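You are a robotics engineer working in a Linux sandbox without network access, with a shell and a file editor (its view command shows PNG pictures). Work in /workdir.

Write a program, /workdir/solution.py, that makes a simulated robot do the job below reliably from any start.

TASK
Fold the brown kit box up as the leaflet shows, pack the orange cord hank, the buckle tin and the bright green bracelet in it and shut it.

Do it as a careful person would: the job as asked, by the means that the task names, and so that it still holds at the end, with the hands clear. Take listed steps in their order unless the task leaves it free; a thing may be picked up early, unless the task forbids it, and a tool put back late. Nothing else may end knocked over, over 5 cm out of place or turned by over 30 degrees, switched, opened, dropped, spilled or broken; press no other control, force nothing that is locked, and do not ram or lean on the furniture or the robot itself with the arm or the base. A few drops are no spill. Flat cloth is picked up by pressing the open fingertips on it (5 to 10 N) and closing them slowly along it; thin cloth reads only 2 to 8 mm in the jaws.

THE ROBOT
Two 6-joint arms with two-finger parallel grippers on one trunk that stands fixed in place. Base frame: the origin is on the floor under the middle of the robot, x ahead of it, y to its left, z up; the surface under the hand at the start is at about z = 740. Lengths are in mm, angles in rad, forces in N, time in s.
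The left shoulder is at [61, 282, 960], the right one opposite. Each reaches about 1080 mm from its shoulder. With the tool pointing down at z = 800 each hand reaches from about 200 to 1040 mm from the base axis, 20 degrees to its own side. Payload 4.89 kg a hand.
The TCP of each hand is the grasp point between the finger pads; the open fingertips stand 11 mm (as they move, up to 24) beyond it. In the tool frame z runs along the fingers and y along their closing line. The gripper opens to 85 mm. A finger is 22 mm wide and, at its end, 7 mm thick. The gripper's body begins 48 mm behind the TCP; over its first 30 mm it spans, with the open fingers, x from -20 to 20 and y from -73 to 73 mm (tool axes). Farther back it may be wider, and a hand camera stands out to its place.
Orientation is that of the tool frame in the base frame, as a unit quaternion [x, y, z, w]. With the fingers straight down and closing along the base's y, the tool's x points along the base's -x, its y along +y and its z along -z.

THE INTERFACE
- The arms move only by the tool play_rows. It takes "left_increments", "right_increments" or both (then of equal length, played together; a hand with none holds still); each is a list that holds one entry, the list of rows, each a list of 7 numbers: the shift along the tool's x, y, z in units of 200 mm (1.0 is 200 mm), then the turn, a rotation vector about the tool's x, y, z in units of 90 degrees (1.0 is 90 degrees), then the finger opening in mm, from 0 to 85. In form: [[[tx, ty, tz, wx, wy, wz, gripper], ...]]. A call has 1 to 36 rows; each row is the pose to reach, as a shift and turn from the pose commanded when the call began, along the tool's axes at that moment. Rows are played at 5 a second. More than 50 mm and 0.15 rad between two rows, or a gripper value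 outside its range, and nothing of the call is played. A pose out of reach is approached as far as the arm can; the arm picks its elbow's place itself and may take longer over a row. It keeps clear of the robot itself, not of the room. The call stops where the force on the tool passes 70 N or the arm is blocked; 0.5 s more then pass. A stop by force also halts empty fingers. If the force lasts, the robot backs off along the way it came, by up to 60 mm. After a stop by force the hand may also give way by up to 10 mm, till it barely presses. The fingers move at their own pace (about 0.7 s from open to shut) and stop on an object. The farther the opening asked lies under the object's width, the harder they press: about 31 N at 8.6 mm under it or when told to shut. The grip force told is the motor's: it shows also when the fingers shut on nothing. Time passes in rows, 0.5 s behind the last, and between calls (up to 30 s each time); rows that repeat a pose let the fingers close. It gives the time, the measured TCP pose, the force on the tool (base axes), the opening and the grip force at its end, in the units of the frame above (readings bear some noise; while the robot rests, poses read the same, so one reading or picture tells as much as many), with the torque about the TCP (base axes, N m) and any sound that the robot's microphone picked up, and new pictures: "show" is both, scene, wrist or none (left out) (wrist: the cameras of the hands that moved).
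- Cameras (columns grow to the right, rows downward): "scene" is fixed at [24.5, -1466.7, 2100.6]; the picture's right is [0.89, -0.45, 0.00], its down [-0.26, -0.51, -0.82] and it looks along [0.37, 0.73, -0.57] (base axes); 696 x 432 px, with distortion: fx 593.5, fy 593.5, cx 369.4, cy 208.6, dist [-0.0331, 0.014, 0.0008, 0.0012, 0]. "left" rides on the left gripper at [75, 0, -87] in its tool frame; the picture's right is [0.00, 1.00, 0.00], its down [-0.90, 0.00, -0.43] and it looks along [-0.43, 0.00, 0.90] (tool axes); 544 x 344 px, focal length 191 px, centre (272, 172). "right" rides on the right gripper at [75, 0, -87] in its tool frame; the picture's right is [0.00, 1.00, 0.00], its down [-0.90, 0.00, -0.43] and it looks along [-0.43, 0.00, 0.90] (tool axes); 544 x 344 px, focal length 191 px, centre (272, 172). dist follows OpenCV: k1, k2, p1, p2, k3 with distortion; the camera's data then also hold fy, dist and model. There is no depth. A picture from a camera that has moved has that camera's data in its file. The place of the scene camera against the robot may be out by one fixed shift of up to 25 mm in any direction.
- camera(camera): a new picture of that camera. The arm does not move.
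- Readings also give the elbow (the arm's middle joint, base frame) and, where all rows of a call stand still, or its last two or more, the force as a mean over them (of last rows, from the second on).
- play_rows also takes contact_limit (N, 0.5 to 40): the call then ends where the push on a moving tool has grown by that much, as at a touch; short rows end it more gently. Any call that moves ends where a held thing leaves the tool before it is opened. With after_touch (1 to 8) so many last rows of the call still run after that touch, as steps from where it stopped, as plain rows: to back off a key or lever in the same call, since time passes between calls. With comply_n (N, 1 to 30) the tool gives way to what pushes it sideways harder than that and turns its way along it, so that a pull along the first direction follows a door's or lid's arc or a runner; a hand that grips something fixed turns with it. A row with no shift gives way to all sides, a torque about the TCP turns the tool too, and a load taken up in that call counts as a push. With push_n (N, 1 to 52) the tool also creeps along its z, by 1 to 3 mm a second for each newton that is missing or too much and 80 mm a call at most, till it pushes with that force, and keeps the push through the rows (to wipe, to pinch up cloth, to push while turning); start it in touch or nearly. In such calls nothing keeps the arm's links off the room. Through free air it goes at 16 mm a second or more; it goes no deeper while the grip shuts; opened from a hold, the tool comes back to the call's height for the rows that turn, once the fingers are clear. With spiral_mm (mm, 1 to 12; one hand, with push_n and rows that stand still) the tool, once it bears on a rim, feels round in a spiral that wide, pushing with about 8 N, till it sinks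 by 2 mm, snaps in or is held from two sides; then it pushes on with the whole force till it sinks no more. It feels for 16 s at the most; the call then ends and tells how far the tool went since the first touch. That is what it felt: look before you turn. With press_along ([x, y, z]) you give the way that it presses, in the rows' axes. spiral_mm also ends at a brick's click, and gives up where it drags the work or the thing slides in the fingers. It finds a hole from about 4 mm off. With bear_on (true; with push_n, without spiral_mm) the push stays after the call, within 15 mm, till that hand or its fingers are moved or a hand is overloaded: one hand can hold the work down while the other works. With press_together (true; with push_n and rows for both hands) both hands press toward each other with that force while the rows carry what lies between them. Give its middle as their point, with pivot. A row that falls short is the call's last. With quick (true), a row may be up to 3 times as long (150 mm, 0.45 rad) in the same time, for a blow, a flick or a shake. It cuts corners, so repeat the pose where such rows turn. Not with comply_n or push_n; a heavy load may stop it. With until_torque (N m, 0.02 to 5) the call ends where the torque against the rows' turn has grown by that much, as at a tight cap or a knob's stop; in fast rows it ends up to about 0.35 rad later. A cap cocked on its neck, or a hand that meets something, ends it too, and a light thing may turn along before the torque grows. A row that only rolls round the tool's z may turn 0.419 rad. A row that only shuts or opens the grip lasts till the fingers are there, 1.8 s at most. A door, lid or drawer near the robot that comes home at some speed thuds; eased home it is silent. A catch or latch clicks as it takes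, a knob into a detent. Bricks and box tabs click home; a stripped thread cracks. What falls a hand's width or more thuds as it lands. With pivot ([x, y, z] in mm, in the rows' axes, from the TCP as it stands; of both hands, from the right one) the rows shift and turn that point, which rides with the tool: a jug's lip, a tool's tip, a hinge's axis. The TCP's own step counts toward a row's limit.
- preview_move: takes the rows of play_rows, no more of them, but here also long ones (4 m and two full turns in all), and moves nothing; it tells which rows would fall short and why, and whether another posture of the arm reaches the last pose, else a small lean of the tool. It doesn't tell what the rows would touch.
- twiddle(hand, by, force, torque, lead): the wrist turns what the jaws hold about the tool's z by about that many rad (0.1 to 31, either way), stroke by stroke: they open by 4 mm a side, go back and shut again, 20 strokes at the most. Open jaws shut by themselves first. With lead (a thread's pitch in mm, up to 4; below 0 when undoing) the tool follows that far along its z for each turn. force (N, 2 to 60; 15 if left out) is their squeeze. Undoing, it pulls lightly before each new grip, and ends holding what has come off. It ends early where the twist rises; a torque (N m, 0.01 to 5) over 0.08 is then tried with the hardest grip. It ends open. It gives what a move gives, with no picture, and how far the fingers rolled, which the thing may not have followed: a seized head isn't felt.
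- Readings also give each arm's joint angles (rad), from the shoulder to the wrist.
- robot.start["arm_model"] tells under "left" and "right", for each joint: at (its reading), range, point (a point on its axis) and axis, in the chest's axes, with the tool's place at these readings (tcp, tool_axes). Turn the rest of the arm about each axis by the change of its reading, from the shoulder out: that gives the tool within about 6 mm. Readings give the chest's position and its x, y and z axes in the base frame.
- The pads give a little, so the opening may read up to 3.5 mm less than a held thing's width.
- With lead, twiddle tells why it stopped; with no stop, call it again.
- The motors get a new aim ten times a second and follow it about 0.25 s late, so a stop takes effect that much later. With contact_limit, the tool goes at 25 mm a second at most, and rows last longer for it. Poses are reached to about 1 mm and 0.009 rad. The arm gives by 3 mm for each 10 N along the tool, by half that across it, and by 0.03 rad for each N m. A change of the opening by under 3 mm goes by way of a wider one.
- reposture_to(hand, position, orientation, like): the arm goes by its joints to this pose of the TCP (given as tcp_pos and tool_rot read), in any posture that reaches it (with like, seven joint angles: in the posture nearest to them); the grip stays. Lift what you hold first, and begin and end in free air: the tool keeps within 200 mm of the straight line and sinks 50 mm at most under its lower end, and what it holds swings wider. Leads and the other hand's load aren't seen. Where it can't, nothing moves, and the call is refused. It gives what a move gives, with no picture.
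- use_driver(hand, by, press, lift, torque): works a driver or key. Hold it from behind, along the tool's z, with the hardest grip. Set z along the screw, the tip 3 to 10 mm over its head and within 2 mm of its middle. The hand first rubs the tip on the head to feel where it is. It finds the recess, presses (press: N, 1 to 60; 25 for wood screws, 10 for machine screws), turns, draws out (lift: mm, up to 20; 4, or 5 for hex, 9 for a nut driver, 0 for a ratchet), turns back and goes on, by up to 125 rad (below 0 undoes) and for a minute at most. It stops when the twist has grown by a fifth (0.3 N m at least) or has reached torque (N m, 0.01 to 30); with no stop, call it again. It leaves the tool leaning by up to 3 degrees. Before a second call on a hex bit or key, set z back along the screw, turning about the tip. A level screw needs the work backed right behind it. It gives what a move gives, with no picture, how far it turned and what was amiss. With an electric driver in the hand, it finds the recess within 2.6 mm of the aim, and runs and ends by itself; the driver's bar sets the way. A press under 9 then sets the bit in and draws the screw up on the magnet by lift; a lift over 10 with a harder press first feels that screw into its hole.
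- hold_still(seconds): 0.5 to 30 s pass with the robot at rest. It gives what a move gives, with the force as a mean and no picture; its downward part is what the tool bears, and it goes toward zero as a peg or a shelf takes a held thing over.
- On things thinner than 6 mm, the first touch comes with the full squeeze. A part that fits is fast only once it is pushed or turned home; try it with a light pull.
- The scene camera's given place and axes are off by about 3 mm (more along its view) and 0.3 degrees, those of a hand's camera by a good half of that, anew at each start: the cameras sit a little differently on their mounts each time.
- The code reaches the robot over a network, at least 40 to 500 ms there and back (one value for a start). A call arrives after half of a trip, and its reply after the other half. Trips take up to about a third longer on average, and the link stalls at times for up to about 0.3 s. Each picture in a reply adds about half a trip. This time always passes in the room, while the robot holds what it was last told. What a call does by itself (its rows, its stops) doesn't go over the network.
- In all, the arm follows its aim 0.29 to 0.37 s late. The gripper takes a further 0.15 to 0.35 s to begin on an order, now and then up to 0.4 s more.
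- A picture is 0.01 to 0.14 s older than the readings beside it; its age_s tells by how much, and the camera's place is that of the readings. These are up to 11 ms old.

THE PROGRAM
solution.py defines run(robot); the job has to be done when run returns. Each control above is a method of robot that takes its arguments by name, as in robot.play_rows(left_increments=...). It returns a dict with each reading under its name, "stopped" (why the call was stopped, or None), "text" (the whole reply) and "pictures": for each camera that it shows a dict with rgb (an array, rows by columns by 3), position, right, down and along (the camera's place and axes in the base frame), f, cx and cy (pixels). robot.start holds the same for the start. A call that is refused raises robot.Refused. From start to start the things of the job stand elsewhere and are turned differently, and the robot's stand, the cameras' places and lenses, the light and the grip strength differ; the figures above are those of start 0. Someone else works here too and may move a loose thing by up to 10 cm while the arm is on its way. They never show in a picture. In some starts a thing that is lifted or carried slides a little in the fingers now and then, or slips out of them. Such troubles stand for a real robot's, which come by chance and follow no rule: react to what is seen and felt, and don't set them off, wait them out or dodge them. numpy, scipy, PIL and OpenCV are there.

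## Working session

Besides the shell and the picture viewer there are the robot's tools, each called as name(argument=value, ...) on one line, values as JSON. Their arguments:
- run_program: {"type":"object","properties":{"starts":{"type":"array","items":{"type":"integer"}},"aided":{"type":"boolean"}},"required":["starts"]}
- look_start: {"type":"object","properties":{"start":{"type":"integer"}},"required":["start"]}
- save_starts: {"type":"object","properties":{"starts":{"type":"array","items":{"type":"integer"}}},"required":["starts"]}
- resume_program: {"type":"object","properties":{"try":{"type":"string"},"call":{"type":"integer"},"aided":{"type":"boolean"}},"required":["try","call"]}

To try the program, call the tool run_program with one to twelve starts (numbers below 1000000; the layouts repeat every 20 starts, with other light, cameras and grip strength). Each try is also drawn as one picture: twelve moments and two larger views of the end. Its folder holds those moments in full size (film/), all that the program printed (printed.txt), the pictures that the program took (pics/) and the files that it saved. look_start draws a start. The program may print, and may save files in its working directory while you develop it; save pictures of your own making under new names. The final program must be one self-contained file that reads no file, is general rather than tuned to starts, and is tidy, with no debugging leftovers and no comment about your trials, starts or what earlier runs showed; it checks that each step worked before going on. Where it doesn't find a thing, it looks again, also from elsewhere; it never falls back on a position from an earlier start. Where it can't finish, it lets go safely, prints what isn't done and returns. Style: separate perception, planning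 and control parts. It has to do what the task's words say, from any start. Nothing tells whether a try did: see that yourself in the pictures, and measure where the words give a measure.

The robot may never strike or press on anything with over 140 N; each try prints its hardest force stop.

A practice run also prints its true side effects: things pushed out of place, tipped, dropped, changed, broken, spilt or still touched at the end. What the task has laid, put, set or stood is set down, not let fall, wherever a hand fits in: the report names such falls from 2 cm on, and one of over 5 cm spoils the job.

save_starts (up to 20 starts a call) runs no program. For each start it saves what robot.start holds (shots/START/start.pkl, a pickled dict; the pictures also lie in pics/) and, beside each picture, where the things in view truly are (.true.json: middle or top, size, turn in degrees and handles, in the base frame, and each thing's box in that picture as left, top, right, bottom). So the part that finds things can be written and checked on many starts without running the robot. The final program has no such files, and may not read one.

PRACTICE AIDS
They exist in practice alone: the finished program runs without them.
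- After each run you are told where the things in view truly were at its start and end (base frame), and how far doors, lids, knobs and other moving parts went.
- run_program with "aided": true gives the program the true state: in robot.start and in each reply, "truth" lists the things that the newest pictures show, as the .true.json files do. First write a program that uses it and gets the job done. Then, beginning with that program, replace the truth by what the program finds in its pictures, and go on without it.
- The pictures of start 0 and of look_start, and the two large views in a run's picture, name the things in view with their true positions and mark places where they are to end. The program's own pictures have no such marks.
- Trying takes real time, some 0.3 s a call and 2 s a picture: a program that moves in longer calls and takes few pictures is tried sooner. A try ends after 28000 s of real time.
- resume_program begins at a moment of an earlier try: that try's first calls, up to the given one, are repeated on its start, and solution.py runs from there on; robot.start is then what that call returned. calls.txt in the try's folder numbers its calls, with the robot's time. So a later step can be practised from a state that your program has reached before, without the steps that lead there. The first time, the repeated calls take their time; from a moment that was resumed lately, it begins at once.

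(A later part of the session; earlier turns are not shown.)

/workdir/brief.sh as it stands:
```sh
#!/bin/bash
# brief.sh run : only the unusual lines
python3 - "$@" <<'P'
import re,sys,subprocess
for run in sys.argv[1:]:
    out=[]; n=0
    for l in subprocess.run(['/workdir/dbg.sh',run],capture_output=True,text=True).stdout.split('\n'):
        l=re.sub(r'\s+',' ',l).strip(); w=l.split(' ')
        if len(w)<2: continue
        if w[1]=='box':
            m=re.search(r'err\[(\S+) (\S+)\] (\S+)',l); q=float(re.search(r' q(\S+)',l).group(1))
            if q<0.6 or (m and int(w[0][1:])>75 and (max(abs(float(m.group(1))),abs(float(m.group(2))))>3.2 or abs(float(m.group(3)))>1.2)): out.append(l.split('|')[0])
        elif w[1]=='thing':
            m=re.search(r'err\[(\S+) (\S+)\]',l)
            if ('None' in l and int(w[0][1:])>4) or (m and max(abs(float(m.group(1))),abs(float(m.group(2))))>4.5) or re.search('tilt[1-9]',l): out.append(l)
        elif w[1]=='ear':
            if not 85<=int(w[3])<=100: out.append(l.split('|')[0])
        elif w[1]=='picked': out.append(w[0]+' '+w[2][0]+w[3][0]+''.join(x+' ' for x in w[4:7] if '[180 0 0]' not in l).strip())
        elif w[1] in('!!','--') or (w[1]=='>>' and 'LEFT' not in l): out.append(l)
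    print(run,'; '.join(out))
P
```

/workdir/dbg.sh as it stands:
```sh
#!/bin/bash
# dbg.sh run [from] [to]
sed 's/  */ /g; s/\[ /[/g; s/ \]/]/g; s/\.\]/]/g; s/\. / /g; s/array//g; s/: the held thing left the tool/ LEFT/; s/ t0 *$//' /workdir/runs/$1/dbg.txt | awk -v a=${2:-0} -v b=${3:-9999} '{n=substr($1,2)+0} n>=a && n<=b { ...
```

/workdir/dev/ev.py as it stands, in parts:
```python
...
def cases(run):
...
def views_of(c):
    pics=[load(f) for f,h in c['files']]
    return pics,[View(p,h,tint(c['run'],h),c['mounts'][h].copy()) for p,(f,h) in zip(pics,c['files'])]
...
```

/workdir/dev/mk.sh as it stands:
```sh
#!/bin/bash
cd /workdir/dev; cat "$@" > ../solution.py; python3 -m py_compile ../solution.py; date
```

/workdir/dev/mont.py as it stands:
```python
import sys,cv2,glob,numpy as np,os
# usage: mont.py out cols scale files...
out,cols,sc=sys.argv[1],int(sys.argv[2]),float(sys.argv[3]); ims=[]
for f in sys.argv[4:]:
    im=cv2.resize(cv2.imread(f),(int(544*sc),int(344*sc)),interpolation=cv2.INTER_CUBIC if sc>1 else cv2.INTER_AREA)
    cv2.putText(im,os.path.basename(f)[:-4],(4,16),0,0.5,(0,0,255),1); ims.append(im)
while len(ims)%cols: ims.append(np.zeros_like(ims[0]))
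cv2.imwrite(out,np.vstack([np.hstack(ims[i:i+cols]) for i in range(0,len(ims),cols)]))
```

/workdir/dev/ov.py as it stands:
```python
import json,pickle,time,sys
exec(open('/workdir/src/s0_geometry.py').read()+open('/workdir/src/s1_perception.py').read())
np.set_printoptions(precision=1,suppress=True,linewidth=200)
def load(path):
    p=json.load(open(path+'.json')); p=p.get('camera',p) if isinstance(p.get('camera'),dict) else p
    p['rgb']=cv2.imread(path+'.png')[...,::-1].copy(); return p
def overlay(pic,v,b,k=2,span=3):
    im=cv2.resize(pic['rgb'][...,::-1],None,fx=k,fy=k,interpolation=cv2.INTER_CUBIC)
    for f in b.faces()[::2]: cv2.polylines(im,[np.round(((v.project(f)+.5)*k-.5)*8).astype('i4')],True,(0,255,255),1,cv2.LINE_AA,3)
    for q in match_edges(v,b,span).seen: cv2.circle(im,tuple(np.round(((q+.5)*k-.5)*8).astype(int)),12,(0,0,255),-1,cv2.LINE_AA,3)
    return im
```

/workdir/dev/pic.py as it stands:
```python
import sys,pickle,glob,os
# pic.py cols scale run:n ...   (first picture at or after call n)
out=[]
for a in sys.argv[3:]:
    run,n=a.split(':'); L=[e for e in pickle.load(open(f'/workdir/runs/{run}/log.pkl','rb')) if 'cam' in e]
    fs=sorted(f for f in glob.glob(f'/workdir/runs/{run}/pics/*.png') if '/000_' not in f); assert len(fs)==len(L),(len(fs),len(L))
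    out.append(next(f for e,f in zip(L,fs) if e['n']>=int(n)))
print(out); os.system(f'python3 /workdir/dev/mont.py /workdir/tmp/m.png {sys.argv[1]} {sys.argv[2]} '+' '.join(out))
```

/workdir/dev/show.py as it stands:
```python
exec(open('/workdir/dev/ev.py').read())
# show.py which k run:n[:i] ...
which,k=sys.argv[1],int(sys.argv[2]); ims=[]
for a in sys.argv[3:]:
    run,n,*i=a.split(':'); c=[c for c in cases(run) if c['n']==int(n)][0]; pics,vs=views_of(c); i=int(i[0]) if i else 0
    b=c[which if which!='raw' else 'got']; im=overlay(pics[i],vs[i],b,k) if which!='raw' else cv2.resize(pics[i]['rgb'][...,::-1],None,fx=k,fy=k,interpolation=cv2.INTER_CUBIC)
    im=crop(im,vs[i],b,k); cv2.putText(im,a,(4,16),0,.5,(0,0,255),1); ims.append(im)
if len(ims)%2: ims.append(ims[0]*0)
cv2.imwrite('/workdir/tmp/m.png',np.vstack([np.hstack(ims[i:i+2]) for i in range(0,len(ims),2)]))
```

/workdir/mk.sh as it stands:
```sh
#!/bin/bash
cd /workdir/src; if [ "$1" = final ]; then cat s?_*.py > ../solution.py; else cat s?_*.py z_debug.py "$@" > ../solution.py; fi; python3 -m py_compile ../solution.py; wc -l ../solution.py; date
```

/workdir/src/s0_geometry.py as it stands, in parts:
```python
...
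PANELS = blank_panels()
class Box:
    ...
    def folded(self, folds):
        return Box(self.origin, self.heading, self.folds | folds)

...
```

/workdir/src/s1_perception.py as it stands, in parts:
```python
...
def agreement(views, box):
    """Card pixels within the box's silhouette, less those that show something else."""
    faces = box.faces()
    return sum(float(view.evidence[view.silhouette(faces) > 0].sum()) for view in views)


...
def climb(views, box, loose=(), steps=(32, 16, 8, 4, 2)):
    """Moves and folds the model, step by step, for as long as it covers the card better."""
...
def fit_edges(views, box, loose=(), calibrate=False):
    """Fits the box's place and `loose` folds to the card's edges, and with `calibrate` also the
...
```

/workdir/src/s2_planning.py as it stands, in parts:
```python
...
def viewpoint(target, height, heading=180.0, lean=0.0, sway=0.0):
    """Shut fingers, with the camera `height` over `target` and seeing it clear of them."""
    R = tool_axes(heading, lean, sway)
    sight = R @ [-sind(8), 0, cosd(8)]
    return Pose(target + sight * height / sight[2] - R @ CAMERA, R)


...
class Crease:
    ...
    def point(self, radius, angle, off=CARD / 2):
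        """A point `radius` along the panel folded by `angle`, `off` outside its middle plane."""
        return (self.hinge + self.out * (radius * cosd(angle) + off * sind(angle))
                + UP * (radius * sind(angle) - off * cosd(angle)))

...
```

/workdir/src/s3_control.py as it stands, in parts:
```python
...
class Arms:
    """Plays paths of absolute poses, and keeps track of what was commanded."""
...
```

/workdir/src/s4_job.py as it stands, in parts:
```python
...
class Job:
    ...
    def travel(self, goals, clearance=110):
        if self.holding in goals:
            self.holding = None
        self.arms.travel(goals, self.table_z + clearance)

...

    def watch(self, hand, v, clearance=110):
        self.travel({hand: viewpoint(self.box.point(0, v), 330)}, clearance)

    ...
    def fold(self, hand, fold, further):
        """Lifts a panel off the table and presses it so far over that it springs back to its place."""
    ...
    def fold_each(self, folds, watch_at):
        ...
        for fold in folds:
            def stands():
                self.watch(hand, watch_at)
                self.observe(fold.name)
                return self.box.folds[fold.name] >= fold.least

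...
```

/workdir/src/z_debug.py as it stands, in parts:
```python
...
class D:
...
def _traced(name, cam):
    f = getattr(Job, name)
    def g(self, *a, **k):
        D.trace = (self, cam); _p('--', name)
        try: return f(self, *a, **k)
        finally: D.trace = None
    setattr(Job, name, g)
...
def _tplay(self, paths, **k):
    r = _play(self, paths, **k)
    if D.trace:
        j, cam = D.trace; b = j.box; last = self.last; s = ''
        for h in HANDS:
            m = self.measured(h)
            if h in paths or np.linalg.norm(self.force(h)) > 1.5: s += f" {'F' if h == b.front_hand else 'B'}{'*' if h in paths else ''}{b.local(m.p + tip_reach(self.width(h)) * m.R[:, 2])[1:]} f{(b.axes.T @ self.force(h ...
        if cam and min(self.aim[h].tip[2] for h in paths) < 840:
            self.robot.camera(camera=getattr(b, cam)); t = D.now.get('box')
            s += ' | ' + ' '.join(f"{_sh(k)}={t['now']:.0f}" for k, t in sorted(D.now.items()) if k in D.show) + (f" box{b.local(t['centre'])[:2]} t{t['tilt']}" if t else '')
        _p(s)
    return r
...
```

run_program(starts=[22,39,26,28,29,30,31,32], aided=true)

```text
start 22: the program ran to its end; ended at 819 s after 367 calls; force stops 0; side effects: none; picture: runs/054_start22/film.png
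truly, at the start (base frame, mm): brown kit box middle [811.0, -11.0, 741.0], turned 20.0 degrees; orange cord hank middle [910.0, 491.0, 750.0], turned -25.0 degrees; brown kit box inside top [810.0, -9.0, 743.0], turned 20.0 degrees; buckle tin middle [721.0, -263.0, 749.0], turned 91.0 degrees; bright green bracelet middle [912.0, -328.0, 749.0], turned 156.0 degrees; brown kit box left lid wing middle [648.0, 140.0, 741.0], turned to 0.0 degrees (shut 90.0, open 0.0); brown kit box lid flap middle [711.0, 257.0, 741.0], turned to 0.0 degrees (shut 90.0, open 0.0); brown kit box left back ear middle [673.0, 44.0, 741.0], turned to 0.0 degrees (shut 90.0, open 0.0); brown kit box left front ear middle [744.0, -145.0, 741.0], turned to -0.0 degrees (shut 90.0, open 0.0); brown kit box lid middle [743.0, 172.0, 741.0], turned to 0.0 degrees (shut 90.0, open 0.0); brown kit box left side middle [708.0, -49.0, 741.0], turned to 0.0 degrees (shut 90.0, open 0.0); brown kit box back wall middle [776.0, 83.0, 741.0], turned to -0.0 degrees (shut 90.0, open 0.0); brown kit box inner wall middle [865.0, -155.0, 741.0], turned to 0.0 degrees (shut 90.0, open 0.0); brown kit box wall top middle [856.0, -130.0, 741.0], turned to -0.0 degrees (shut 90.0, open 0.0); brown kit box front wall middle [846.0, -105.0, 741.0], turned to -0.0 degrees (shut 90.0, open 0.0); brown kit box right lid wing middle [835.0, 210.0, 741.0], turned to 0.0 degrees (shut 90.0, open 0.0)
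truly, at the end (base frame, mm): brown kit box inside top [673.0, -4.0, 743.0], turned 0.0 degrees; brown kit box wall top middle [673.0, -80.0, 789.0], turned to 90.5 degrees (shut 90.0, open 0.0)
truly, parts that move: brown kit box left lid wing turns from 90 (shut) to 0 (open) degrees: 0 at the start, -0.9 to 159.8 on the way, 93.8 at the end; brown kit box lid flap turns from 90 (shut) to 0 (open) degrees: 0 at the start, 0 to 105.2 on the way, 85.8 at the end; brown kit box left back ear turns from 90 (shut) to 0 (open) degrees: 0 at the start, -60.8 to 167.4 on the way, 89.5 at the end; brown kit box left front ear turns from 90 (shut) to 0 (open) degrees: -0 at the start, -60.8 to 161.1 on the way, 89.6 at the end; brown kit box lid turns from 90 (shut) to 0 (open) degrees: 0 at the start, -0.2 to 93.8 on the way, 93.8 at the end; brown kit box left side turns from 90 (shut) to 0 (open) degrees: 0 at the start, -0.6 to 155.3 on the way, 91.1 at the end; brown kit box back wall turns from 90 (shut) to 0 (open) degrees: -0 at the start, -0.9 to 90.7 on the way, 87.4 at the end; brown kit box inner wall turns from 90 (shut) to 0 (open) degrees: 0 at the start, 0 to 109.5 on the way, 88.7 at the end
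The box is folded, packed and shut.

start 39: the program ran to its end; ended at 269 s after 108 calls; force stops 0; side effects: none; picture: runs/054_start39/film.png
truly, at the start (base frame, mm): brown kit box middle [801.0, 32.0, 741.0], turned -1.0 degrees; orange cord hank middle [799.0, 419.0, 750.0], turned 171.0 degrees; brown kit box inside top [801.0, 34.0, 743.0], turned -1.0 degrees; buckle tin middle [847.0, -226.0, 749.0], turned -56.0 degrees; bright green bracelet middle [955.0, -138.0, 749.0], turned 143.0 degrees; brown kit box left lid wing middle [704.0, 232.0, 741.0], turned to 0.0 degrees (shut 90.0, open 0.0); brown kit box left back ear middle [692.0, 134.0, 741.0], turned to 0.0 degrees (shut 90.0, open 0.0); brown kit box lid flap middle [805.0, 318.0, 741.0], turned to 0.0 degrees (shut 90.0, open 0.0); brown kit box lid middle [804.0, 228.0, 741.0], turned to 0.0 degrees (shut 90.0, open 0.0); brown kit box left front ear middle [690.0, -69.0, 741.0], turned to -0.0 degrees (shut 90.0, open 0.0); brown kit box inner wall middle [799.0, -121.0, 741.0], turned to 0.0 degrees (shut 90.0, open 0.0); brown kit box back wall middle [802.0, 133.0, 741.0], turned to -0.0 degrees (shut 90.0, open 0.0); brown kit box wall top middle [800.0, -95.0, 741.0], turned to -0.0 degrees (shut 90.0, open 0.0); brown kit box left side middle [691.0, 34.0, 741.0], turned to 0.0 degrees (shut 90.0, open 0.0); brown kit box front wall middle [800.0, -68.0, 741.0], turned to -0.0 degrees (shut 90.0, open 0.0)
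truly, at the end (base frame, mm): brown kit box middle [689.0, -9.0, 742.0], turned -1.0 degrees; orange cord hank middle [799.0, 419.0, 750.0], turned 171.0 degrees; brown kit box inside top [689.0, -7.0, 743.0], turned -1.0 degrees; buckle tin middle [847.0, -226.0, 749.0], turned -56.0 degrees; bright green bracelet middle [940.0, -278.0, 749.0], turned 143.0 degrees; brown kit box left front ear middle [588.0, -107.0, 765.0], turned to -24.7 degrees (shut 90.0, open 0.0)
truly, parts that move: brown kit box left lid wing turns from 90 (shut) to 0 (open) degrees: 0 at the start, 0 to 0.6 on the way, 0.6 at the end; brown kit box left back ear turns from 90 (shut) to 0 (open) degrees: 0 at the start, -49.7 to 0 on the way, -24.7 at the end; brown kit box lid flap turns from 90 (shut) to 0 (open) degrees: 0 at the start, 0 to 0.3 on the way, 0.3 at the end; brown kit box lid turns from 90 (shut) to 0 (open) degrees: 0 at the start, -0.1 to 0.3 on the way, -0 at the end; brown kit box left front ear turns from 90 (shut) to 0 (open) degrees: -0 at the start, -49.8 to 0.1 on the way, -24.7 at the end; brown kit box inner wall turns from 90 (shut) to 0 (open) degrees: 0 at the start, 0 to 0 on the way, -0 at the end; brown kit box back wall turns from 90 (shut) to 0 (open) degrees: -0 at the start, -0.4 to 0.2 on the way, 0 at the end; brown kit box wall top turns from 90 (shut) to 0 (open) degrees: -0 at the start, -0 to 1.3 on the way, 0.9 at the end
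Stopped while folding the sides: the far side does not stay up. Not done: folding the sides, folding the ears, locking the front wall, folding the lid's wings and flap, raising the back wall, packing the bracelet, packing the tin, packing the hank, checking the contents, shutting the lid

start 26: the program ran to its end; ended at 811 s after 347 calls; force stops 0; side effects: none; picture: runs/054_start26/film.png
truly, at the start (base frame, mm): brown kit box middle [831.0, 86.0, 741.0], turned 176.0 degrees; orange cord hank middle [970.0, 308.0, 750.0], turned -16.0 degrees; brown kit box inside top [831.0, 84.0, 743.0], turned 176.0 degrees; buckle tin middle [751.0, -286.0, 749.0], turned -148.0 degrees; bright green bracelet middle [924.0, -295.0, 749.0], turned 74.0 degrees; brown kit box lid flap middle [809.0, -199.0, 741.0], turned to 0.0 degrees (shut 90.0, open 0.0); brown kit box right lid wing middle [716.0, -104.0, 741.0], turned to 0.0 degrees (shut 90.0, open 0.0); brown kit box right front ear middle [729.0, 196.0, 741.0], turned to -0.0 degrees (shut 90.0, open 0.0); brown kit box right side middle [721.0, 94.0, 741.0], turned to 0.0 degrees (shut 90.0, open 0.0); brown kit box lid middle [816.0, -109.0, 741.0], turned to 0.0 degrees (shut 90.0, open 0.0); brown kit box front wall middle [839.0, 186.0, 741.0], turned to -0.0 degrees (shut 90.0, open 0.0); brown kit box right back ear middle [714.0, -5.0, 741.0], turned to 0.0 degrees (shut 90.0, open 0.0); brown kit box wall top middle [841.0, 212.0, 741.0], turned to -0.0 degrees (shut 90.0, open 0.0); brown kit box inner wall middle [843.0, 239.0, 741.0], turned to 0.0 degrees (shut 90.0, open 0.0); brown kit box left lid wing middle [916.0, -120.0, 741.0], turned to 0.0 degrees (shut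 90.0, open 0.0); brown kit box back wall middle [824.0, -14.0, 741.0], turned to -0.0 degrees (shut 90.0, open 0.0)
truly, at the end (base frame, mm): brown kit box inside top [681.0, 3.0, 743.0], turned -180.0 degrees; brown kit box wall top middle [680.0, 78.0, 788.0], turned to 90.8 degrees (shut 90.0, open 0.0)
truly, parts that move: brown kit box lid flap turns from 90 (shut) to 0 (open) degrees: 0 at the start, 0 to 111.8 on the way, 85.9 at the end; brown kit box right lid wing turns from 90 (shut) to 0 (open) degrees: 0 at the start, -0.1 to 162.1 on the way, 92.1 at the end; brown kit box right front ear turns from 90 (shut) to 0 (open) degrees: -0 at the start, -53.2 to 163.1 on the way, 89.6 at the end; brown kit box right side turns from 90 (shut) to 0 (open) degrees: 0 at the start, -0.1 to 153 on the way, 90.2 at the end; brown kit box lid turns from 90 (shut) to 0 (open) degrees: 0 at the start, -0.5 to 93.8 on the way, 93.8 at the end; brown kit box front wall turns from 90 (shut) to 0 (open) degrees: -0 at the start, -0 to 90.5 on the way, 89.4 at the end; brown kit box right back ear turns from 90 (shut) to 0 (open) degrees: 0 at the start, -53.1 to 165.9 on the way, 89.4 at the end; brown kit box wall top turns from 90 (shut) to 0 (open) degrees: -0 at the start, -0 to 97.6 on the way, 90.8 at the end
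The box is folded, packed and shut.

start 28: the program ran to its end; ended at 790 s after 343 calls; force stops 1, the hardest at 73 N; side effects: none; picture: runs/054_start28/film.png
truly, at the start (base frame, mm): brown kit box middle [780.0, 58.0, 741.0], turned 11.0 degrees; orange cord hank middle [885.0, 441.0, 750.0], turned 74.0 degrees; brown kit box inside top [779.0, 59.0, 743.0], turned 11.0 degrees; buckle tin middle [790.0, -182.0, 749.0], turned -62.0 degrees; bright green bracelet middle [781.0, -310.0, 749.0], turned -130.0 degrees; brown kit box left lid wing middle [645.0, 234.0, 741.0], turned to 0.0 degrees (shut 90.0, open 0.0); brown kit box left back ear middle [653.0, 135.0, 741.0], turned to 0.0 degrees (shut 90.0, open 0.0); brown kit box lid middle [743.0, 250.0, 741.0], turned to 0.0 degrees (shut 90.0, open 0.0); brown kit box lid flap middle [726.0, 338.0, 741.0], turned to 0.0 degrees (shut 90.0, open 0.0); brown kit box back wall middle [761.0, 156.0, 741.0], turned to -0.0 degrees (shut 90.0, open 0.0); brown kit box left side middle [672.0, 37.0, 741.0], turned to 0.0 degrees (shut 90.0, open 0.0); brown kit box right lid wing middle [841.0, 271.0, 741.0], turned to 0.0 degrees (shut 90.0, open 0.0); brown kit box right back ear middle [869.0, 176.0, 741.0], turned to 0.0 degrees (shut 90.0, open 0.0); brown kit box left front ear middle [691.0, -63.0, 741.0], turned to -0.0 degrees (shut 90.0, open 0.0); brown kit box right side middle [888.0, 78.0, 741.0], turned to 0.0 degrees (shut 90.0, open 0.0)
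truly, at the end (base frame, mm): brown kit box inside top [682.0, 9.0, 743.0], turned -2.0 degrees; brown kit box wall top middle [679.0, -66.0, 789.0], turned to 88.9 degrees (shut 90.0, open 0.0)
truly, parts that move: brown kit box left lid wing turns from 90 (shut) to 0 (open) degrees: 0 at the start, -0.4 to 158 on the way, 92.8 at the end; brown kit box left back ear turns from 90 (shut) to 0 (open) degrees: 0 at the start, -54.4 to 165 on the way, 89.4 at the end; brown kit box lid turns from 90 (shut) to 0 (open) degrees: 0 at the start, -0.2 to 93.7 on the way, 93.7 at the end; brown kit box lid flap turns from 90 (shut) to 0 (open) degrees: 0 at the start, 0 to 110.1 on the way, 86 at the end; brown kit box back wall turns from 90 (shut) to 0 (open) degrees: -0 at the start, -1 to 90.6 on the way, 87.4 at the end; brown kit box left side turns from 90 (shut) to 0 (open) degrees: 0 at the start, -0.1 to 153.4 on the way, 90.8 at the end; brown kit box right lid wing turns from 90 (shut) to 0 (open) degrees: 0 at the start, 0 to 156.6 on the way, 91.2 at the end; brown kit box right back ear turns from 90 (shut) to 0 (open) degrees: 0 at the start, -68.8 to 162.4 on the way, 89.4 at the end
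The box is folded, packed and shut.

start 29: the program ran to its end; ended at 759 s after 328 calls; force stops 0; side effects: none; picture: runs/054_start29/film.png
truly, at the start (base frame, mm): brown kit box middle [739.0, 11.0, 741.0], turned -2.0 degrees; orange cord hank middle [923.0, 377.0, 750.0], turned -96.0 degrees; brown kit box inside top [739.0, 13.0, 743.0], turned -2.0 degrees; buckle tin middle [711.0, -232.0, 749.0], turned 122.0 degrees; bright green bracelet middle [937.0, -300.0, 749.0], turned 91.0 degrees; brown kit box inner wall middle [734.0, -142.0, 741.0], turned to 0.0 degrees (shut 90.0, open 0.0); brown kit box left front ear middle [625.0, -87.0, 741.0], turned to -0.0 degrees (shut 90.0, open 0.0); brown kit box wall top middle [734.0, -116.0, 741.0], turned to -0.0 degrees (shut 90.0, open 0.0); brown kit box front wall middle [735.0, -89.0, 741.0], turned to -0.0 degrees (shut 90.0, open 0.0); brown kit box left lid wing middle [647.0, 213.0, 741.0], turned to 0.0 degrees (shut 90.0, open 0.0); brown kit box left back ear middle [633.0, 115.0, 741.0], turned to 0.0 degrees (shut 90.0, open 0.0); brown kit box lid flap middle [750.0, 297.0, 741.0], turned to 0.0 degrees (shut 90.0, open 0.0); brown kit box left side middle [629.0, 15.0, 741.0], turned to 0.0 degrees (shut 90.0, open 0.0); brown kit box lid middle [746.0, 206.0, 741.0], turned to 0.0 degrees (shut 90.0, open 0.0); brown kit box right front ear middle [845.0, -95.0, 741.0], turned to -0.0 degrees (shut 90.0, open 0.0); brown kit box back wall middle [743.0, 111.0, 741.0], turned to -0.0 degrees (shut 90.0, open 0.0)
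truly, at the end (base frame, mm): brown kit box inside top [676.0, -16.0, 743.0], turned 0.0 degrees; brown kit box wall top middle [676.0, -91.0, 788.0], turned to 93.4 degrees (shut 90.0, open 0.0)
truly, parts that move: brown kit box inner wall turns from 90 (shut) to 0 (open) degrees: 0 at the start, 0 to 109.3 on the way, 85.8 at the end; brown kit box left front ear turns from 90 (shut) to 0 (open) degrees: -0 at the start, -51 to 164.1 on the way, 89.6 at the end; brown kit box wall top turns from 90 (shut) to 0 (open) degrees: -0 at the start, -0 to 97.6 on the way, 93.4 at the end; brown kit box front wall turns from 90 (shut) to 0 (open) degrees: -0 at the start, -0 to 90.5 on the way, 89.4 at the end; brown kit box left lid wing turns from 90 (shut) to 0 (open) degrees: 0 at the start, -0.4 to 157.6 on the way, 92.4 at the end; brown kit box left back ear turns from 90 (shut) to 0 (open) degrees: 0 at the start, -51 to 163.3 on the way, 89.4 at the end; brown kit box lid flap turns from 90 (shut) to 0 (open) degrees: 0 at the start, 0 to 104 on the way, 85.9 at the end; brown kit box left side turns from 90 (shut) to 0 (open) degrees: 0 at the start, -1 to 152.2 on the way, 90.4 at the end
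The box is folded, packed and shut.

start 30: the program ran to its end; ended at 813 s after 312 calls; force stops 0; side effects: none; picture: runs/054_start30/film.png
truly, at the start (base frame, mm): brown kit box middle [734.0, 59.0, 741.0], turned -26.0 degrees; orange cord hank middle [787.0, 487.0, 750.0], turned 44.0 degrees; brown kit box inside top [734.0, 61.0, 743.0], turned -26.0 degrees; buckle tin middle [848.0, -209.0, 749.0], turned -76.0 degrees; bright green bracelet middle [834.0, -330.0, 749.0], turned 27.0 degrees; brown kit box left back ear middle [678.0, 197.0, 741.0], turned to 0.0 degrees (shut 90.0, open 0.0); brown kit box left lid wing middle [730.0, 281.0, 741.0], turned to 0.0 degrees (shut 90.0, open 0.0); brown kit box left side middle [634.0, 107.0, 741.0], turned to 0.0 degrees (shut 90.0, open 0.0); brown kit box back wall middle [777.0, 149.0, 741.0], turned to -0.0 degrees (shut 90.0, open 0.0); brown kit box inner wall middle [666.0, -79.0, 741.0], turned to 0.0 degrees (shut 90.0, open 0.0); brown kit box lid middle [819.0, 235.0, 741.0], turned to 0.0 degrees (shut 90.0, open 0.0); brown kit box wall top middle [678.0, -55.0, 741.0], turned to -0.0 degrees (shut 90.0, open 0.0); brown kit box front wall middle [690.0, -31.0, 741.0], turned to -0.0 degrees (shut 90.0, open 0.0); brown kit box left front ear middle [590.0, 15.0, 741.0], turned to -0.0 degrees (shut 90.0, open 0.0); brown kit box lid flap middle [859.0, 316.0, 741.0], turned to 0.0 degrees (shut 90.0, open 0.0); brown kit box right front ear middle [788.0, -81.0, 741.0], turned to -0.0 degrees (shut 90.0, open 0.0)
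truly, at the end (base frame, mm): brown kit box inside top [673.0, -2.0, 743.0], turned -1.0 degrees; brown kit box wall top middle [671.0, -77.0, 789.0], turned to 90.3 degrees (shut 90.0, open 0.0)
truly, parts that move: brown kit box left back ear turns from 90 (shut) to 0 (open) degrees: 0 at the start, -62.7 to 164 on the way, 89.5 at the end; brown kit box left lid wing turns from 90 (shut) to 0 (open) degrees: 0 at the start, -0.3 to 159.2 on the way, 93.6 at the end; brown kit box left side turns from 90 (shut) to 0 (open) degrees: 0 at the start, -1.2 to 155.9 on the way, 91.3 at the end; brown kit box back wall turns from 90 (shut) to 0 (open) degrees: -0 at the start, -0.8 to 90.7 on the way, 87.4 at the end; brown kit box inner wall turns from 90 (shut) to 0 (open) degrees: 0 at the start, 0 to 108.6 on the way, 88.9 at the end; brown kit box lid turns from 90 (shut) to 0 (open) degrees: 0 at the start, -0.2 to 93.7 on the way, 93.7 at the end; brown kit box wall top turns from 90 (shut) to 0 (open) degrees: -0 at the start, -0 to 99.1 on the way, 90.3 at the end; brown kit box front wall turns from 90 (shut) to 0 (open) degrees: -0 at the start, -0.1 to 90.9 on the way, 89.4 at the end
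The box is folded, packed and shut.

start 31: the program ran to its end; ended at 805 s after 357 calls; force stops 0; side effects: none; picture: runs/054_start31/film.png
truly, at the start (base frame, mm): brown kit box middle [818.0, 98.0, 741.0], turned 149.0 degrees; orange cord hank middle [887.0, 475.0, 750.0], turned 85.0 degrees; brown kit box inside top [817.0, 96.0, 743.0], turned 149.0 degrees; buckle tin middle [782.0, -246.0, 749.0], turned -146.0 degrees; bright green bracelet middle [913.0, -189.0, 749.0], turned -162.0 degrees; brown kit box lid flap middle [671.0, -148.0, 741.0], turned to 0.0 degrees (shut 90.0, open 0.0); brown kit box right lid wing middle [630.0, -21.0, 741.0], turned to 0.0 degrees (shut 90.0, open 0.0); brown kit box lid middle [718.0, -70.0, 741.0], turned to 0.0 degrees (shut 90.0, open 0.0); brown kit box right front ear middle [776.0, 242.0, 741.0], turned to -0.0 degrees (shut 90.0, open 0.0); brown kit box right side middle [723.0, 154.0, 741.0], turned to 0.0 degrees (shut 90.0, open 0.0); brown kit box left lid wing middle [802.0, -124.0, 741.0], turned to 0.0 degrees (shut 90.0, open 0.0); brown kit box right back ear middle [672.0, 68.0, 741.0], turned to 0.0 degrees (shut 90.0, open 0.0); brown kit box back wall middle [766.0, 12.0, 741.0], turned to -0.0 degrees (shut 90.0, open 0.0); brown kit box front wall middle [869.0, 184.0, 741.0], turned to -0.0 degrees (shut 90.0, open 0.0); brown kit box wall top middle [883.0, 207.0, 741.0], turned to -0.0 degrees (shut 90.0, open 0.0); brown kit box inner wall middle [896.0, 230.0, 741.0], turned to 0.0 degrees (shut 90.0, open 0.0)
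truly, at the end (base frame, mm): brown kit box middle [684.0, 11.0, 741.0], turned -180.0 degrees; brown kit box inside top [684.0, 9.0, 743.0], turned -180.0 degrees; brown kit box wall top middle [684.0, 84.0, 789.0], turned to 90.3 degrees (shut 90.0, open 0.0)
truly, parts that move: brown kit box lid flap turns from 90 (shut) to 0 (open) degrees: 0 at the start, 0 to 113.2 on the way, 86.1 at the end; brown kit box right lid wing turns from 90 (shut) to 0 (open) degrees: 0 at the start, -2 to 159.5 on the way, 93.8 at the end; brown kit box lid turns from 90 (shut) to 0 (open) degrees: 0 at the start, -0.3 to 93.5 on the way, 93.5 at the end; brown kit box right front ear turns from 90 (shut) to 0 (open) degrees: -0 at the start, -39.6 to 161.1 on the way, 89.6 at the end; brown kit box right side turns from 90 (shut) to 0 (open) degrees: 0 at the start, -1.8 to 149.4 on the way, 89.4 at the end; brown kit box left lid wing turns from 90 (shut) to 0 (open) degrees: 0 at the start, 0 to 160 on the way, 93.1 at the end; brown kit box right back ear turns from 90 (shut) to 0 (open) degrees: 0 at the start, -39.5 to 165.1 on the way, 89.4 at the end; brown kit box back wall turns from 90 (shut) to 0 (open) degrees: -0 at the start, -0.5 to 90.7 on the way, 87.4 at the end
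The box is folded, packed and shut.

start 32: the program ran to its end; ended at 831 s after 351 calls; force stops 0; side effects: none; picture: runs/054_start32/film.png
truly, at the start (base frame, mm): brown kit box middle [739.0, -50.0, 741.0], turned -30.0 degrees; orange cord hank middle [772.0, 295.0, 750.0], turned -112.0 degrees; brown kit box inside top [740.0, -49.0, 743.0], turned -30.0 degrees; buckle tin middle [755.0, -311.0, 749.0], turned 6.0 degrees; bright green bracelet middle [909.0, -359.0, 749.0], turned 0.0 degrees; brown kit box left lid wing middle [751.0, 171.0, 741.0], turned to 0.0 degrees (shut 90.0, open 0.0); brown kit box left back ear middle [693.0, 91.0, 741.0], turned to 0.0 degrees (shut 90.0, open 0.0); brown kit box lid flap middle [881.0, 198.0, 741.0], turned to 0.0 degrees (shut 90.0, open 0.0); brown kit box lid middle [836.0, 119.0, 741.0], turned to 0.0 degrees (shut 90.0, open 0.0); brown kit box back wall middle [789.0, 37.0, 741.0], turned to -0.0 degrees (shut 90.0, open 0.0); brown kit box inner wall middle [662.0, -183.0, 741.0], turned to 0.0 degrees (shut 90.0, open 0.0); brown kit box left side middle [643.0, 5.0, 741.0], turned to 0.0 degrees (shut 90.0, open 0.0); brown kit box wall top middle [676.0, -161.0, 741.0], turned to -0.0 degrees (shut 90.0, open 0.0); brown kit box right lid wing middle [924.0, 72.0, 741.0], turned to 0.0 degrees (shut 90.0, open 0.0); brown kit box front wall middle [689.0, -137.0, 741.0], turned to -0.0 degrees (shut 90.0, open 0.0); brown kit box left front ear middle [592.0, -84.0, 741.0], turned to -0.0 degrees (shut 90.0, open 0.0)
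truly, at the end (base frame, mm): brown kit box inside top [677.0, -8.0, 743.0], turned -1.0 degrees; brown kit box wall top middle [676.0, -83.0, 788.0], turned to 94.8 degrees (shut 90.0, open 0.0)
truly, parts that move: brown kit box left lid wing turns from 90 (shut) to 0 (open) degrees: 0 at the start, -0.1 to 161.6 on the way, 93 at the end; brown kit box left back ear turns from 90 (shut) to 0 (open) degrees: 0 at the start, -50.9 to 165.4 on the way, 89.4 at the end; brown kit box lid flap turns from 90 (shut) to 0 (open) degrees: 0 at the start, 0 to 109.1 on the way, 85.8 at the end; brown kit box lid turns from 90 (shut) to 0 (open) degrees: 0 at the start, -0.4 to 93.8 on the way, 93.8 at the end; brown kit box back wall turns from 90 (shut) to 0 (open) degrees: -0 at the start, -0.6 to 90.8 on the way, 87.4 at the end; brown kit box inner wall turns from 90 (shut) to 0 (open) degrees: 0 at the start, 0 to 108.6 on the way, 84.3 at the end; brown kit box left side turns from 90 (shut) to 0 (open) degrees: 0 at the start, -0.4 to 152.4 on the way, 89.8 at the end; brown kit box wall top turns from 90 (shut) to 0 (open) degrees: -0 at the start, -0 to 97.9 on the way, 94.8 at the end
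The box is folded, packed and shut.
```

```bash
cd /workdir && ./dbg.sh 054_start39 20; for s in 22 26 28 29 30 31 32; do ./brief.sh 054_start$s; done
```

```text
#22  box lr [802.3 32.2] 89.2 q0.98 err[1.3 0.2] 0.2
#25  box r [800.5 31.6] 89.2 q0.95 err[-0.5 -0.4] 0.2
#27  felt 739.64
#32  box lr [714.8 5.5] 89.8 q0.93 err[0.8 -0.5] -0.2
#35  box r [712.9 5] 90.0 q0.99 err[-1.1 -1] 0.0
#37  felt 739.65
#42  box lr [693.1 0.5] 89.4 q0.88 err[1.1 -0.5] -0.6
#51  box lrlrlr [691.4 -0.2] 89.5 q0.69 err[-0.6 -1.2] -0.5
#51  calib [691.3 -0.1 739.6] 89.41 [0.3 -2.9 0.9 0.5 -0.5 1.5] [0.2 -0.8 0.2 -0.6 -1.5 2.2]
#55  box lr [691.2 0.4] 89.4 q0.98 err[-0.8 -0.6] -0.6
#60  box l [691.7 0.3] 89.4 q0.99 err[-0.3 -0.7] -0.6
#74  box l [694.3 -0.7] 88.3 q0.84 err[-0.7 -0.7] 0.3 t0 ns:91 |lbe=-25 lfe=-25 ls=90
#89  box l [692.3 -0.4] 89.0 q0.70 err[0.3 -0.4] 0.0 t0 fs:57 |lbe=-25 lfe=-25 ls=90 rs=2
#96  box l [692.2 -0.4] 89.0 q0.71 err[0.2 -0.3] -0.0 t0 fs:57 |lbe=-25 lfe=-25 ls=90 rs=2
#105  box l [692.3 -0.4] 89.0 q0.70 err[0.3 -0.4] -0.0 t0 fs:58 |lbe=-25 lfe=-25 ls=90 rs=3
#108  end lfe=-25 cpu 20
054_start22 #5 thing hank l None true [910.0, 491.0, 750.0] tilt0; #5 thing hank r None true [910.0, 491.0, 750.0] tilt0; #7 thing hank l None true [910.0, 491.0, 750.0] tilt0; #18 tr[180 0 0; #155 -- roll_front; #169 >> heard: click, click; #225 box l [676.7 -4.2] 90.9 q0.82 err[1.6 -4.2] -0.1 t0 flap:53 ; #255 br[180 0 0; #265 thing bracelet r [709.9 -14.9] err[4.9 -0.9] z752 tilt0; #275 tr[180 0 0; #294 hl[155 -10 8; #308 hl[154 0 0; #327 -- tuck; #355 -- press_lid
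054_start26 #6 thing hank l None true [970.0, 308.0, 750.0] tilt0; #8 thing hank l None true [970.0, 308.0, 750.0] tilt0; #10 thing hank l None true [970.0, 308.0, 750.0] tilt0; #18 tr[180 0 0; #33 hl[164 10 0; #157 -- roll_front; #171 >> heard: click, click; #257 br[180 0 0; #275 tr[180 0 0; #294 hl[165 0 0; #310 -- tuck; #334 -- press_lid
054_start28 #6 thing hank l None true [885.0, 441.0, 750.0] tilt0; #14 tr[180 0 0; #141 -- roll_front; #151 >> heard: click, click; #224 >> row 36 (left hand): the force on the tool passed its limit at 73 N (the readings are from after the stop); #226 !! bend_back stopped in row 36 (left hand): the force on the tool passed its limit at 73 N (the readings are from after the stop); the commanded pose is now the measured one; #251 br[180 0 0; #270 tr[180 0 0; #289 hl[254 0 0; #307 -- tuck; #331 -- press_lid
054_start29 #6 thing hank l None true [923.0, 377.0, 750.0] tilt0; #16 tr[180 0 0; #132 -- roll_front; #148 >> heard: click, click; #235 br[180 0 0; #255 tr[180 0 0; #273 hl[264 0 0; #290 -- tuck; #315 -- press_lid
054_start30 #9 tr[180 0 0; #120 -- roll_front; #123 !! roll_front the inner wall is jammed between the fingers; #127 -- roll_front; #143 >> heard: click, click; #225 br[180 0 0; #243 tr[180 0 0; #261 hl[-136 0 0; #278 -- tuck; #301 -- press_lid
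054_start31 #5 thing hank l None true [887.0, 475.0, 750.0] tilt0; #5 thing hank r None true [887.0, 475.0, 750.0] tilt0; #7 thing hank l None true [887.0, 475.0, 750.0] tilt0; #18 tr[180 0 0; #34 box l [820.5 99.2] -120.8 q0.55 err[1.5 -2.3] 0.2; #34 box l [835.2 125] -119.6 q0.34 err[1.7 -31.9] 1.4; #107 ear fbe 50 ; #157 -- roll_front; #170 >> heard: click, click; #263 br[180 0 0; #283 tr[180 0 0; #303 hl[265 0 0; #322 -- tuck; #343 -- press_lid
054_start32 #5 thing hank l None true [772.0, 295.0, 750.0] tilt0; #11 hl[247 0 0; #138 -- roll_front; #153 !! roll_front the inner wall does not come up to the front wall; #158 -- roll_front; #168 >> heard: click, click; #259 br[180 0 0; #279 tr[180 0 0; #298 hl[247 0 0; #316 -- tuck; #338 -- press_lid
```

```bash
cd /workdir && sed -n '74,90p' runs/054_start39/calls.txt | tr '\n' ';'; ls runs/054_start39; python3 dev/show.py got 3 054_start39:74 054_start39:89; cp tmp/m.png tmp/m1.png; python3 dev/show.py raw 3 054_start39:74 054_start39:89; python3 -c "
import cv2,numpy as np
cv2.imwrite('tmp/m.png',np.vstack([cv2.imread('tmp/m1.png'),cv2.imread('tmp/m.png')]))"
```

```text
74 158.6 s camera;75 165.4 s play_rows;76 166.4 s play_rows;77 169.8 s play_rows;78 171.4 s play_rows;79 174.0 s play_rows;80 176.4 s play_rows;81 178.6 s play_rows;82 184.2 s play_rows;83 185.4 s play_rows;84 186.7 s play_rows;85 193.3 s hold_still;86 196.3 s play_rows;87 202.4 s play_rows;88 203.4 s play_rows;89 203.6 s camera;90 210.3 s play_rows;calls.txt
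dbg.txt
film
film.png
log.pkl
pics
printed.txt
solution.py
```

View /workdir/tmp/m.png

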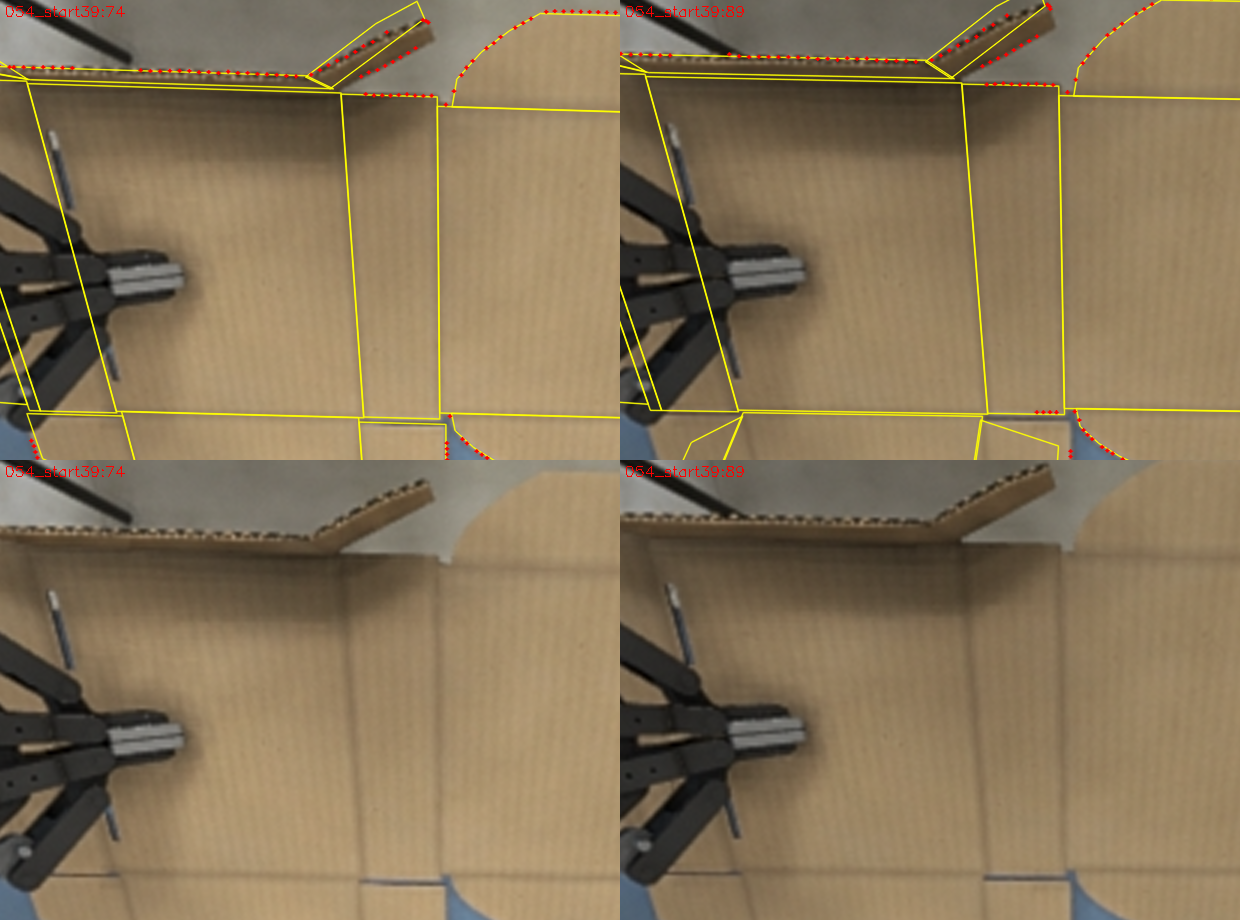

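```bash
cd /workdir && cat > dev/t10.py <<'P'
exec(open('/workdir/dev/ev.py').read())
c=[c for c in cases('054_start39') if c['n']==89][0]; pics,vs=views_of(c); g=c['guess']
f,q=fit_edges(vs,g,['far side']); print(q,f.folds['far side'],f.origin,f.heading)
f=climb(vs,g)[1]; print(f.origin,f.heading)
print([(a,int(agreement(vs,f.folded({'far side':a}))-agreement(vs,f))) for a in range(0,100,6)])
print([(a,int(agreement(vs,f.folded({'far side':a,'far front ear':0,'far back ear':0}))-agreement(vs,f))) for a in range(0,100,6)])
v=vs[0]; im=pics[0]['rgb'][...,::-1]; e=np.dstack([(v.evidence+1)*127]*3).astype(np.uint8)
cv2.imwrite('/workdir/tmp/m.png',np.hstack([overlay(pics[0],v,c['got'],1),e]))
P
python3 dev/t10.py
```

```text
0.5935672514619883 80.118331261134 [692.2  -0.4 739.6] 89.0315294767608
[694.3  -0.7 739.6] 89.87395289251822
[(0, 624), (6, 575), (12, 505), (18, 507), (24, 441), (30, 398), (36, 343), (42, 363), (48, 385), (54, 414), (60, 521), (66, 668), (72, 623), (78, 432), (84, 203), (90, 0), (96, -245)]
[(0, 792), (6, 628), (12, 518), (18, 492), (24, 412), (30, 373), (36, 337), (42, 377), (48, 479), (54, 551), (60, 733), (66, 891), (72, 834), (78, 560), (84, 275), (90, -45), (96, -351)]
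```

View /workdir/tmp/m.png

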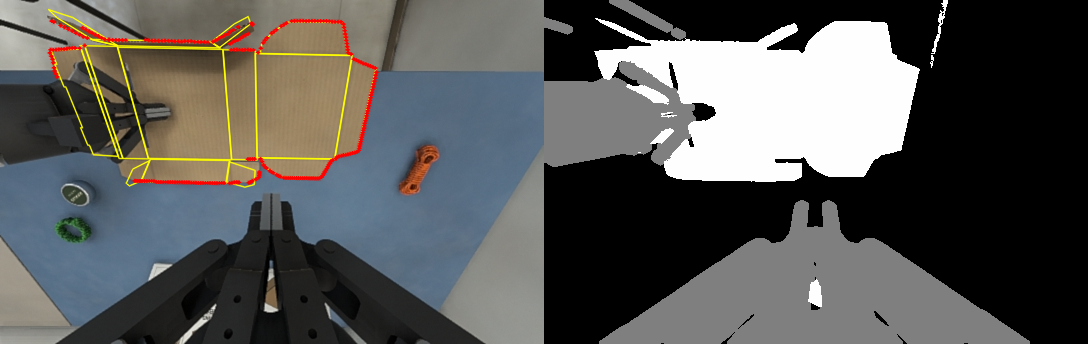

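```bash
cd /workdir && python3 - <<'P'
p='src/s4_job.py'; s=open(p).read()
s=s.replace('''    def watch(self, hand, v, clearance=110):
        self.travel({hand: viewpoint(self.box.point(0, v), 330)}, clearance)''','''    def watch(self, hand, v, clearance=110, u=0):
        self.travel({hand: viewpoint(self.box.point(u, v), 330)}, clearance)''')
s=s.replace('''            def stands():
                self.watch(hand, watch_at)
''','''            def stands():
                """Seen from over its crease or from beyond, no two angles of a panel look alike."""
                self.watch(hand, watch_at, u=1.4 * max(0, PANELS[fold.name].hinge[0]))
''')
open(p,'w').write(s)
P
./dbg.sh 054_start28 200 250; sed -n '212,230p' runs/054_start28/calls.txt | tr '\n' ';'; ./dbg.sh 054_start30 118 135; ./dbg.sh 054_start32 138 170
```

```text
#205  box l [679.3 -2.1] 90.7 q0.98 err[0.3 -2.1] -0.3 t0 flap:58 |iw=90 lbe=96 llw=94 ls=90 lf=60 rbe=92 rlw=92 rs=90 wt=90
#210  box lr [678.2 -1.7] 90.7 q0.90 err[0.2 -0.7] -0.3
#215  box l [678.7 -1.5] 90.8 q0.95 err[-0.4 -1.4] -0.2 t1
#224  >> row 36 (left hand): the force on the tool passed its limit at 73 N (the readings are from after the stop)
#226  !! bend_back stopped in row 36 (left hand): the force on the tool passed its limit at 73 N (the readings are from after the stop); the commanded pose is now the measured one
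#230  box lr [680.5 5.4] 88.8 q0.88 err[-0.5 -0.6] -0.2 t0 bw:22 lid:29 |bw=22 fw=90 iw=90 lbe=96 lfe=90 ls=90 lid=28 rbe=93 rfe=90 rs=90 wt=89
#245  box lr [679.9 12.6] 88.3 q0.85 err[-2.1 0.6] -0.7 t0 bw:40 lid:32 |bw=39 fw=90 iw=90 lbe=96 lfe=90 llw=93 ls=91 rbe=93 rfe=90 rs=91 wt=89
#248  thing bracelet r [782.4 -309.3] err[1.4 0.7] z749 tilt0
212 496.4 s play_rows;213 497.6 s play_rows;214 498.9 s play_rows;215 498.9 s camera;216 501.0 s play_rows;217 502.4 s play_rows;218 504.7 s play_rows;219 512.6 s play_rows;220 515.4 s play_rows;221 518.5 s play_rows;222 520.5 s play_rows;223 524.3 s play_rows;224 532.4 s play_rows;225 533.7 s hold_still;226 534.7 s play_rows;227 536.6 s play_rows;228 540.0 s play_rows;229 540.1 s camera;230 540.2 s camera;#120  -- roll_front
#121  B[30.4 8.7] f[2 45.4] w0.0 F*[-200.9 30.9] f[1.3 -0.3] w47.6
#122  B[30.4 8.7] f[0.2 45.8] w0.0 F*[-72.9 52.1] f[-3.8 4.4] w48.7
#123  B[30.4 8.8] f[0.5 43.8] w0.0 F*[-62.8 22.8] f[-1.5 15.7] w35.5
#123  !! roll_front the inner wall is jammed between the fingers
#127  -- roll_front
#128  B[30.4 8.7] f[0.7 45.7] w0.0 F*[-202.2 32] f[-0.1 0.6] w47.2
#129  B[30.3 8.7] f[0.8 44.9] w0.0 F*[-72.7 50.4] f[-1.5 0.5] w47.2
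#130  >> row 14 (right hand) LEFT
#132  >> row 4 (right hand) LEFT
#134  B[31.3 8.7] f[2.8 43] w0.0 F*[-63.3 17.2] f[0.9 2.9] w29.7
#135  >> row 4 (right hand) LEFT
#138  -- roll_front
#139  B[29.9 8.6] f[-1.1 48.3] w0.0 F*[-203.3 33.1] f[0.4 0.8] w47.1
#140  B[29.9 8.6] f[-1.4 48.7] w0.0 F*[-71.7 50.9] f[-0.9 1.7] w47.1
#141  >> row 19 (right hand) LEFT
#143  >> row 1 (right hand) LEFT
#145  >> row 1 (right hand) LEFT
#147  B[29.8 8.6] f[1.9 46.4] w0.0 F*[-65 17.4] f[-7.3 6.1] w31.9
#148  B[29.8 8.6] f[1.4 46.2] w0.0 F*[-67.6 17.1] f[-5.7 7.3] w26.7
#149  B[29.9 8.6] f[2.4 47.6] w0.0 F*[-69.7 16.9] f[-5.6 7.4] w22.3
#150  B[29.9 8.5] f[1.3 47.4] w0.0 F*[-70.8 16.9] f[-0.4 -0.2] w21.0
#151  B[29.8 8.6] f[-1.8 48] w0.0 F*[-71.2 16.9] f[4.4 -6] w20.6
#152  B[29.8 8.7] f[0.5 49.5] w0.0 F*[-72.4 18.3] f[-0.9 -8.9] w18.2
#153  B[29.9 9.2] f[-0.9 49.9] w0.0 F*[-72.8 20.9] f[-4.3 -10.8] w16.0
#153  !! roll_front the inner wall does not come up to the front wall
#158  -- roll_front
#159  B[29.7 8.7] f[-1.1 49.5] w0.0 F*[-201 37.2] f[-0.7 -0.3] w47.3
#160  B[29.8 8.7] f[0.4 49.1] w0.0 F*[-202.3 30.6] f[-0 -0.6] w47.3
#161  B[29.8 8.7] f[-0 49.1] w0.0 F*[-73.1 49.6] f[-2.2 0.8] w47.6
#162  B[29.9 8.7] f[0.7 48.8] w0.0 F*[-64.6 16.2] f[-9.7 7.5] w31.6
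#163  B[29.9 8.7] f[1.2 48.7] w0.0 F*[-67.5 15] f[-8.3 8.1] w26.1
#164  B[30 8.7] f[2 48.9] w0.0 F*[-70.4 15] f[-7.9 5.4] w20.3
#165  B[30 8.7] f[0.4 48.9] w0.0 F*[-71.7 14.9] f[-4.6 0.1] w18.3
#166  B[30.1 8.7] f[1.7 50.9] w0.0 F*[-75.2 16] f[-5.8 0.4] w10.8
#167  B[30.1 8.7] f[1.3 49.7] w0.0 F*[-75.7 16.3] f[0.3 0.2] w16.2
#168  >> heard: click, click
```

```bash
cd /workdir && cat > src/x_back.py <<'P'

_traced('bend_back', 'front_hand')
_mv = Arms.move
def _split(self, hand, *path, **k):
    if D.trace and len(path) > 10:
        for i in range(0, len(path) - 4, 4): _mv(self, hand, *path[i:min(i + 4, len(path) - 4)], **(k | {'rest': 0}))
        for p in path[-4:-1]: _mv(self, hand, p, **(k | {'rest': 0}))
        return _mv(self, hand, path[-1], **k)
    return _mv(self, hand, *path, **k)
Arms.move = _split
_st = Job.steps
Job.steps = lambda self: _st(self)[:8]
P
sed -i 's/if cam and min(self.aim\[h\].tip\[2\] for h in paths) < 840:/if cam and min(self.aim[h].tip[2] for h in paths) < 940:/' src/z_debug.py; ./mk.sh x_back.py; python3 dev/pic.py 2 1.2 054_start28:229 054_start28:230 054_start28:244 054_start28:245
```

```text
1722 ../solution.py
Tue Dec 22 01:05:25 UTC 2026
['/workdir/runs/054_start28/pics/270_left.png', '/workdir/runs/054_start28/pics/271_right.png', '/workdir/runs/054_start28/pics/287_left.png', '/workdir/runs/054_start28/pics/288_right.png']
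```

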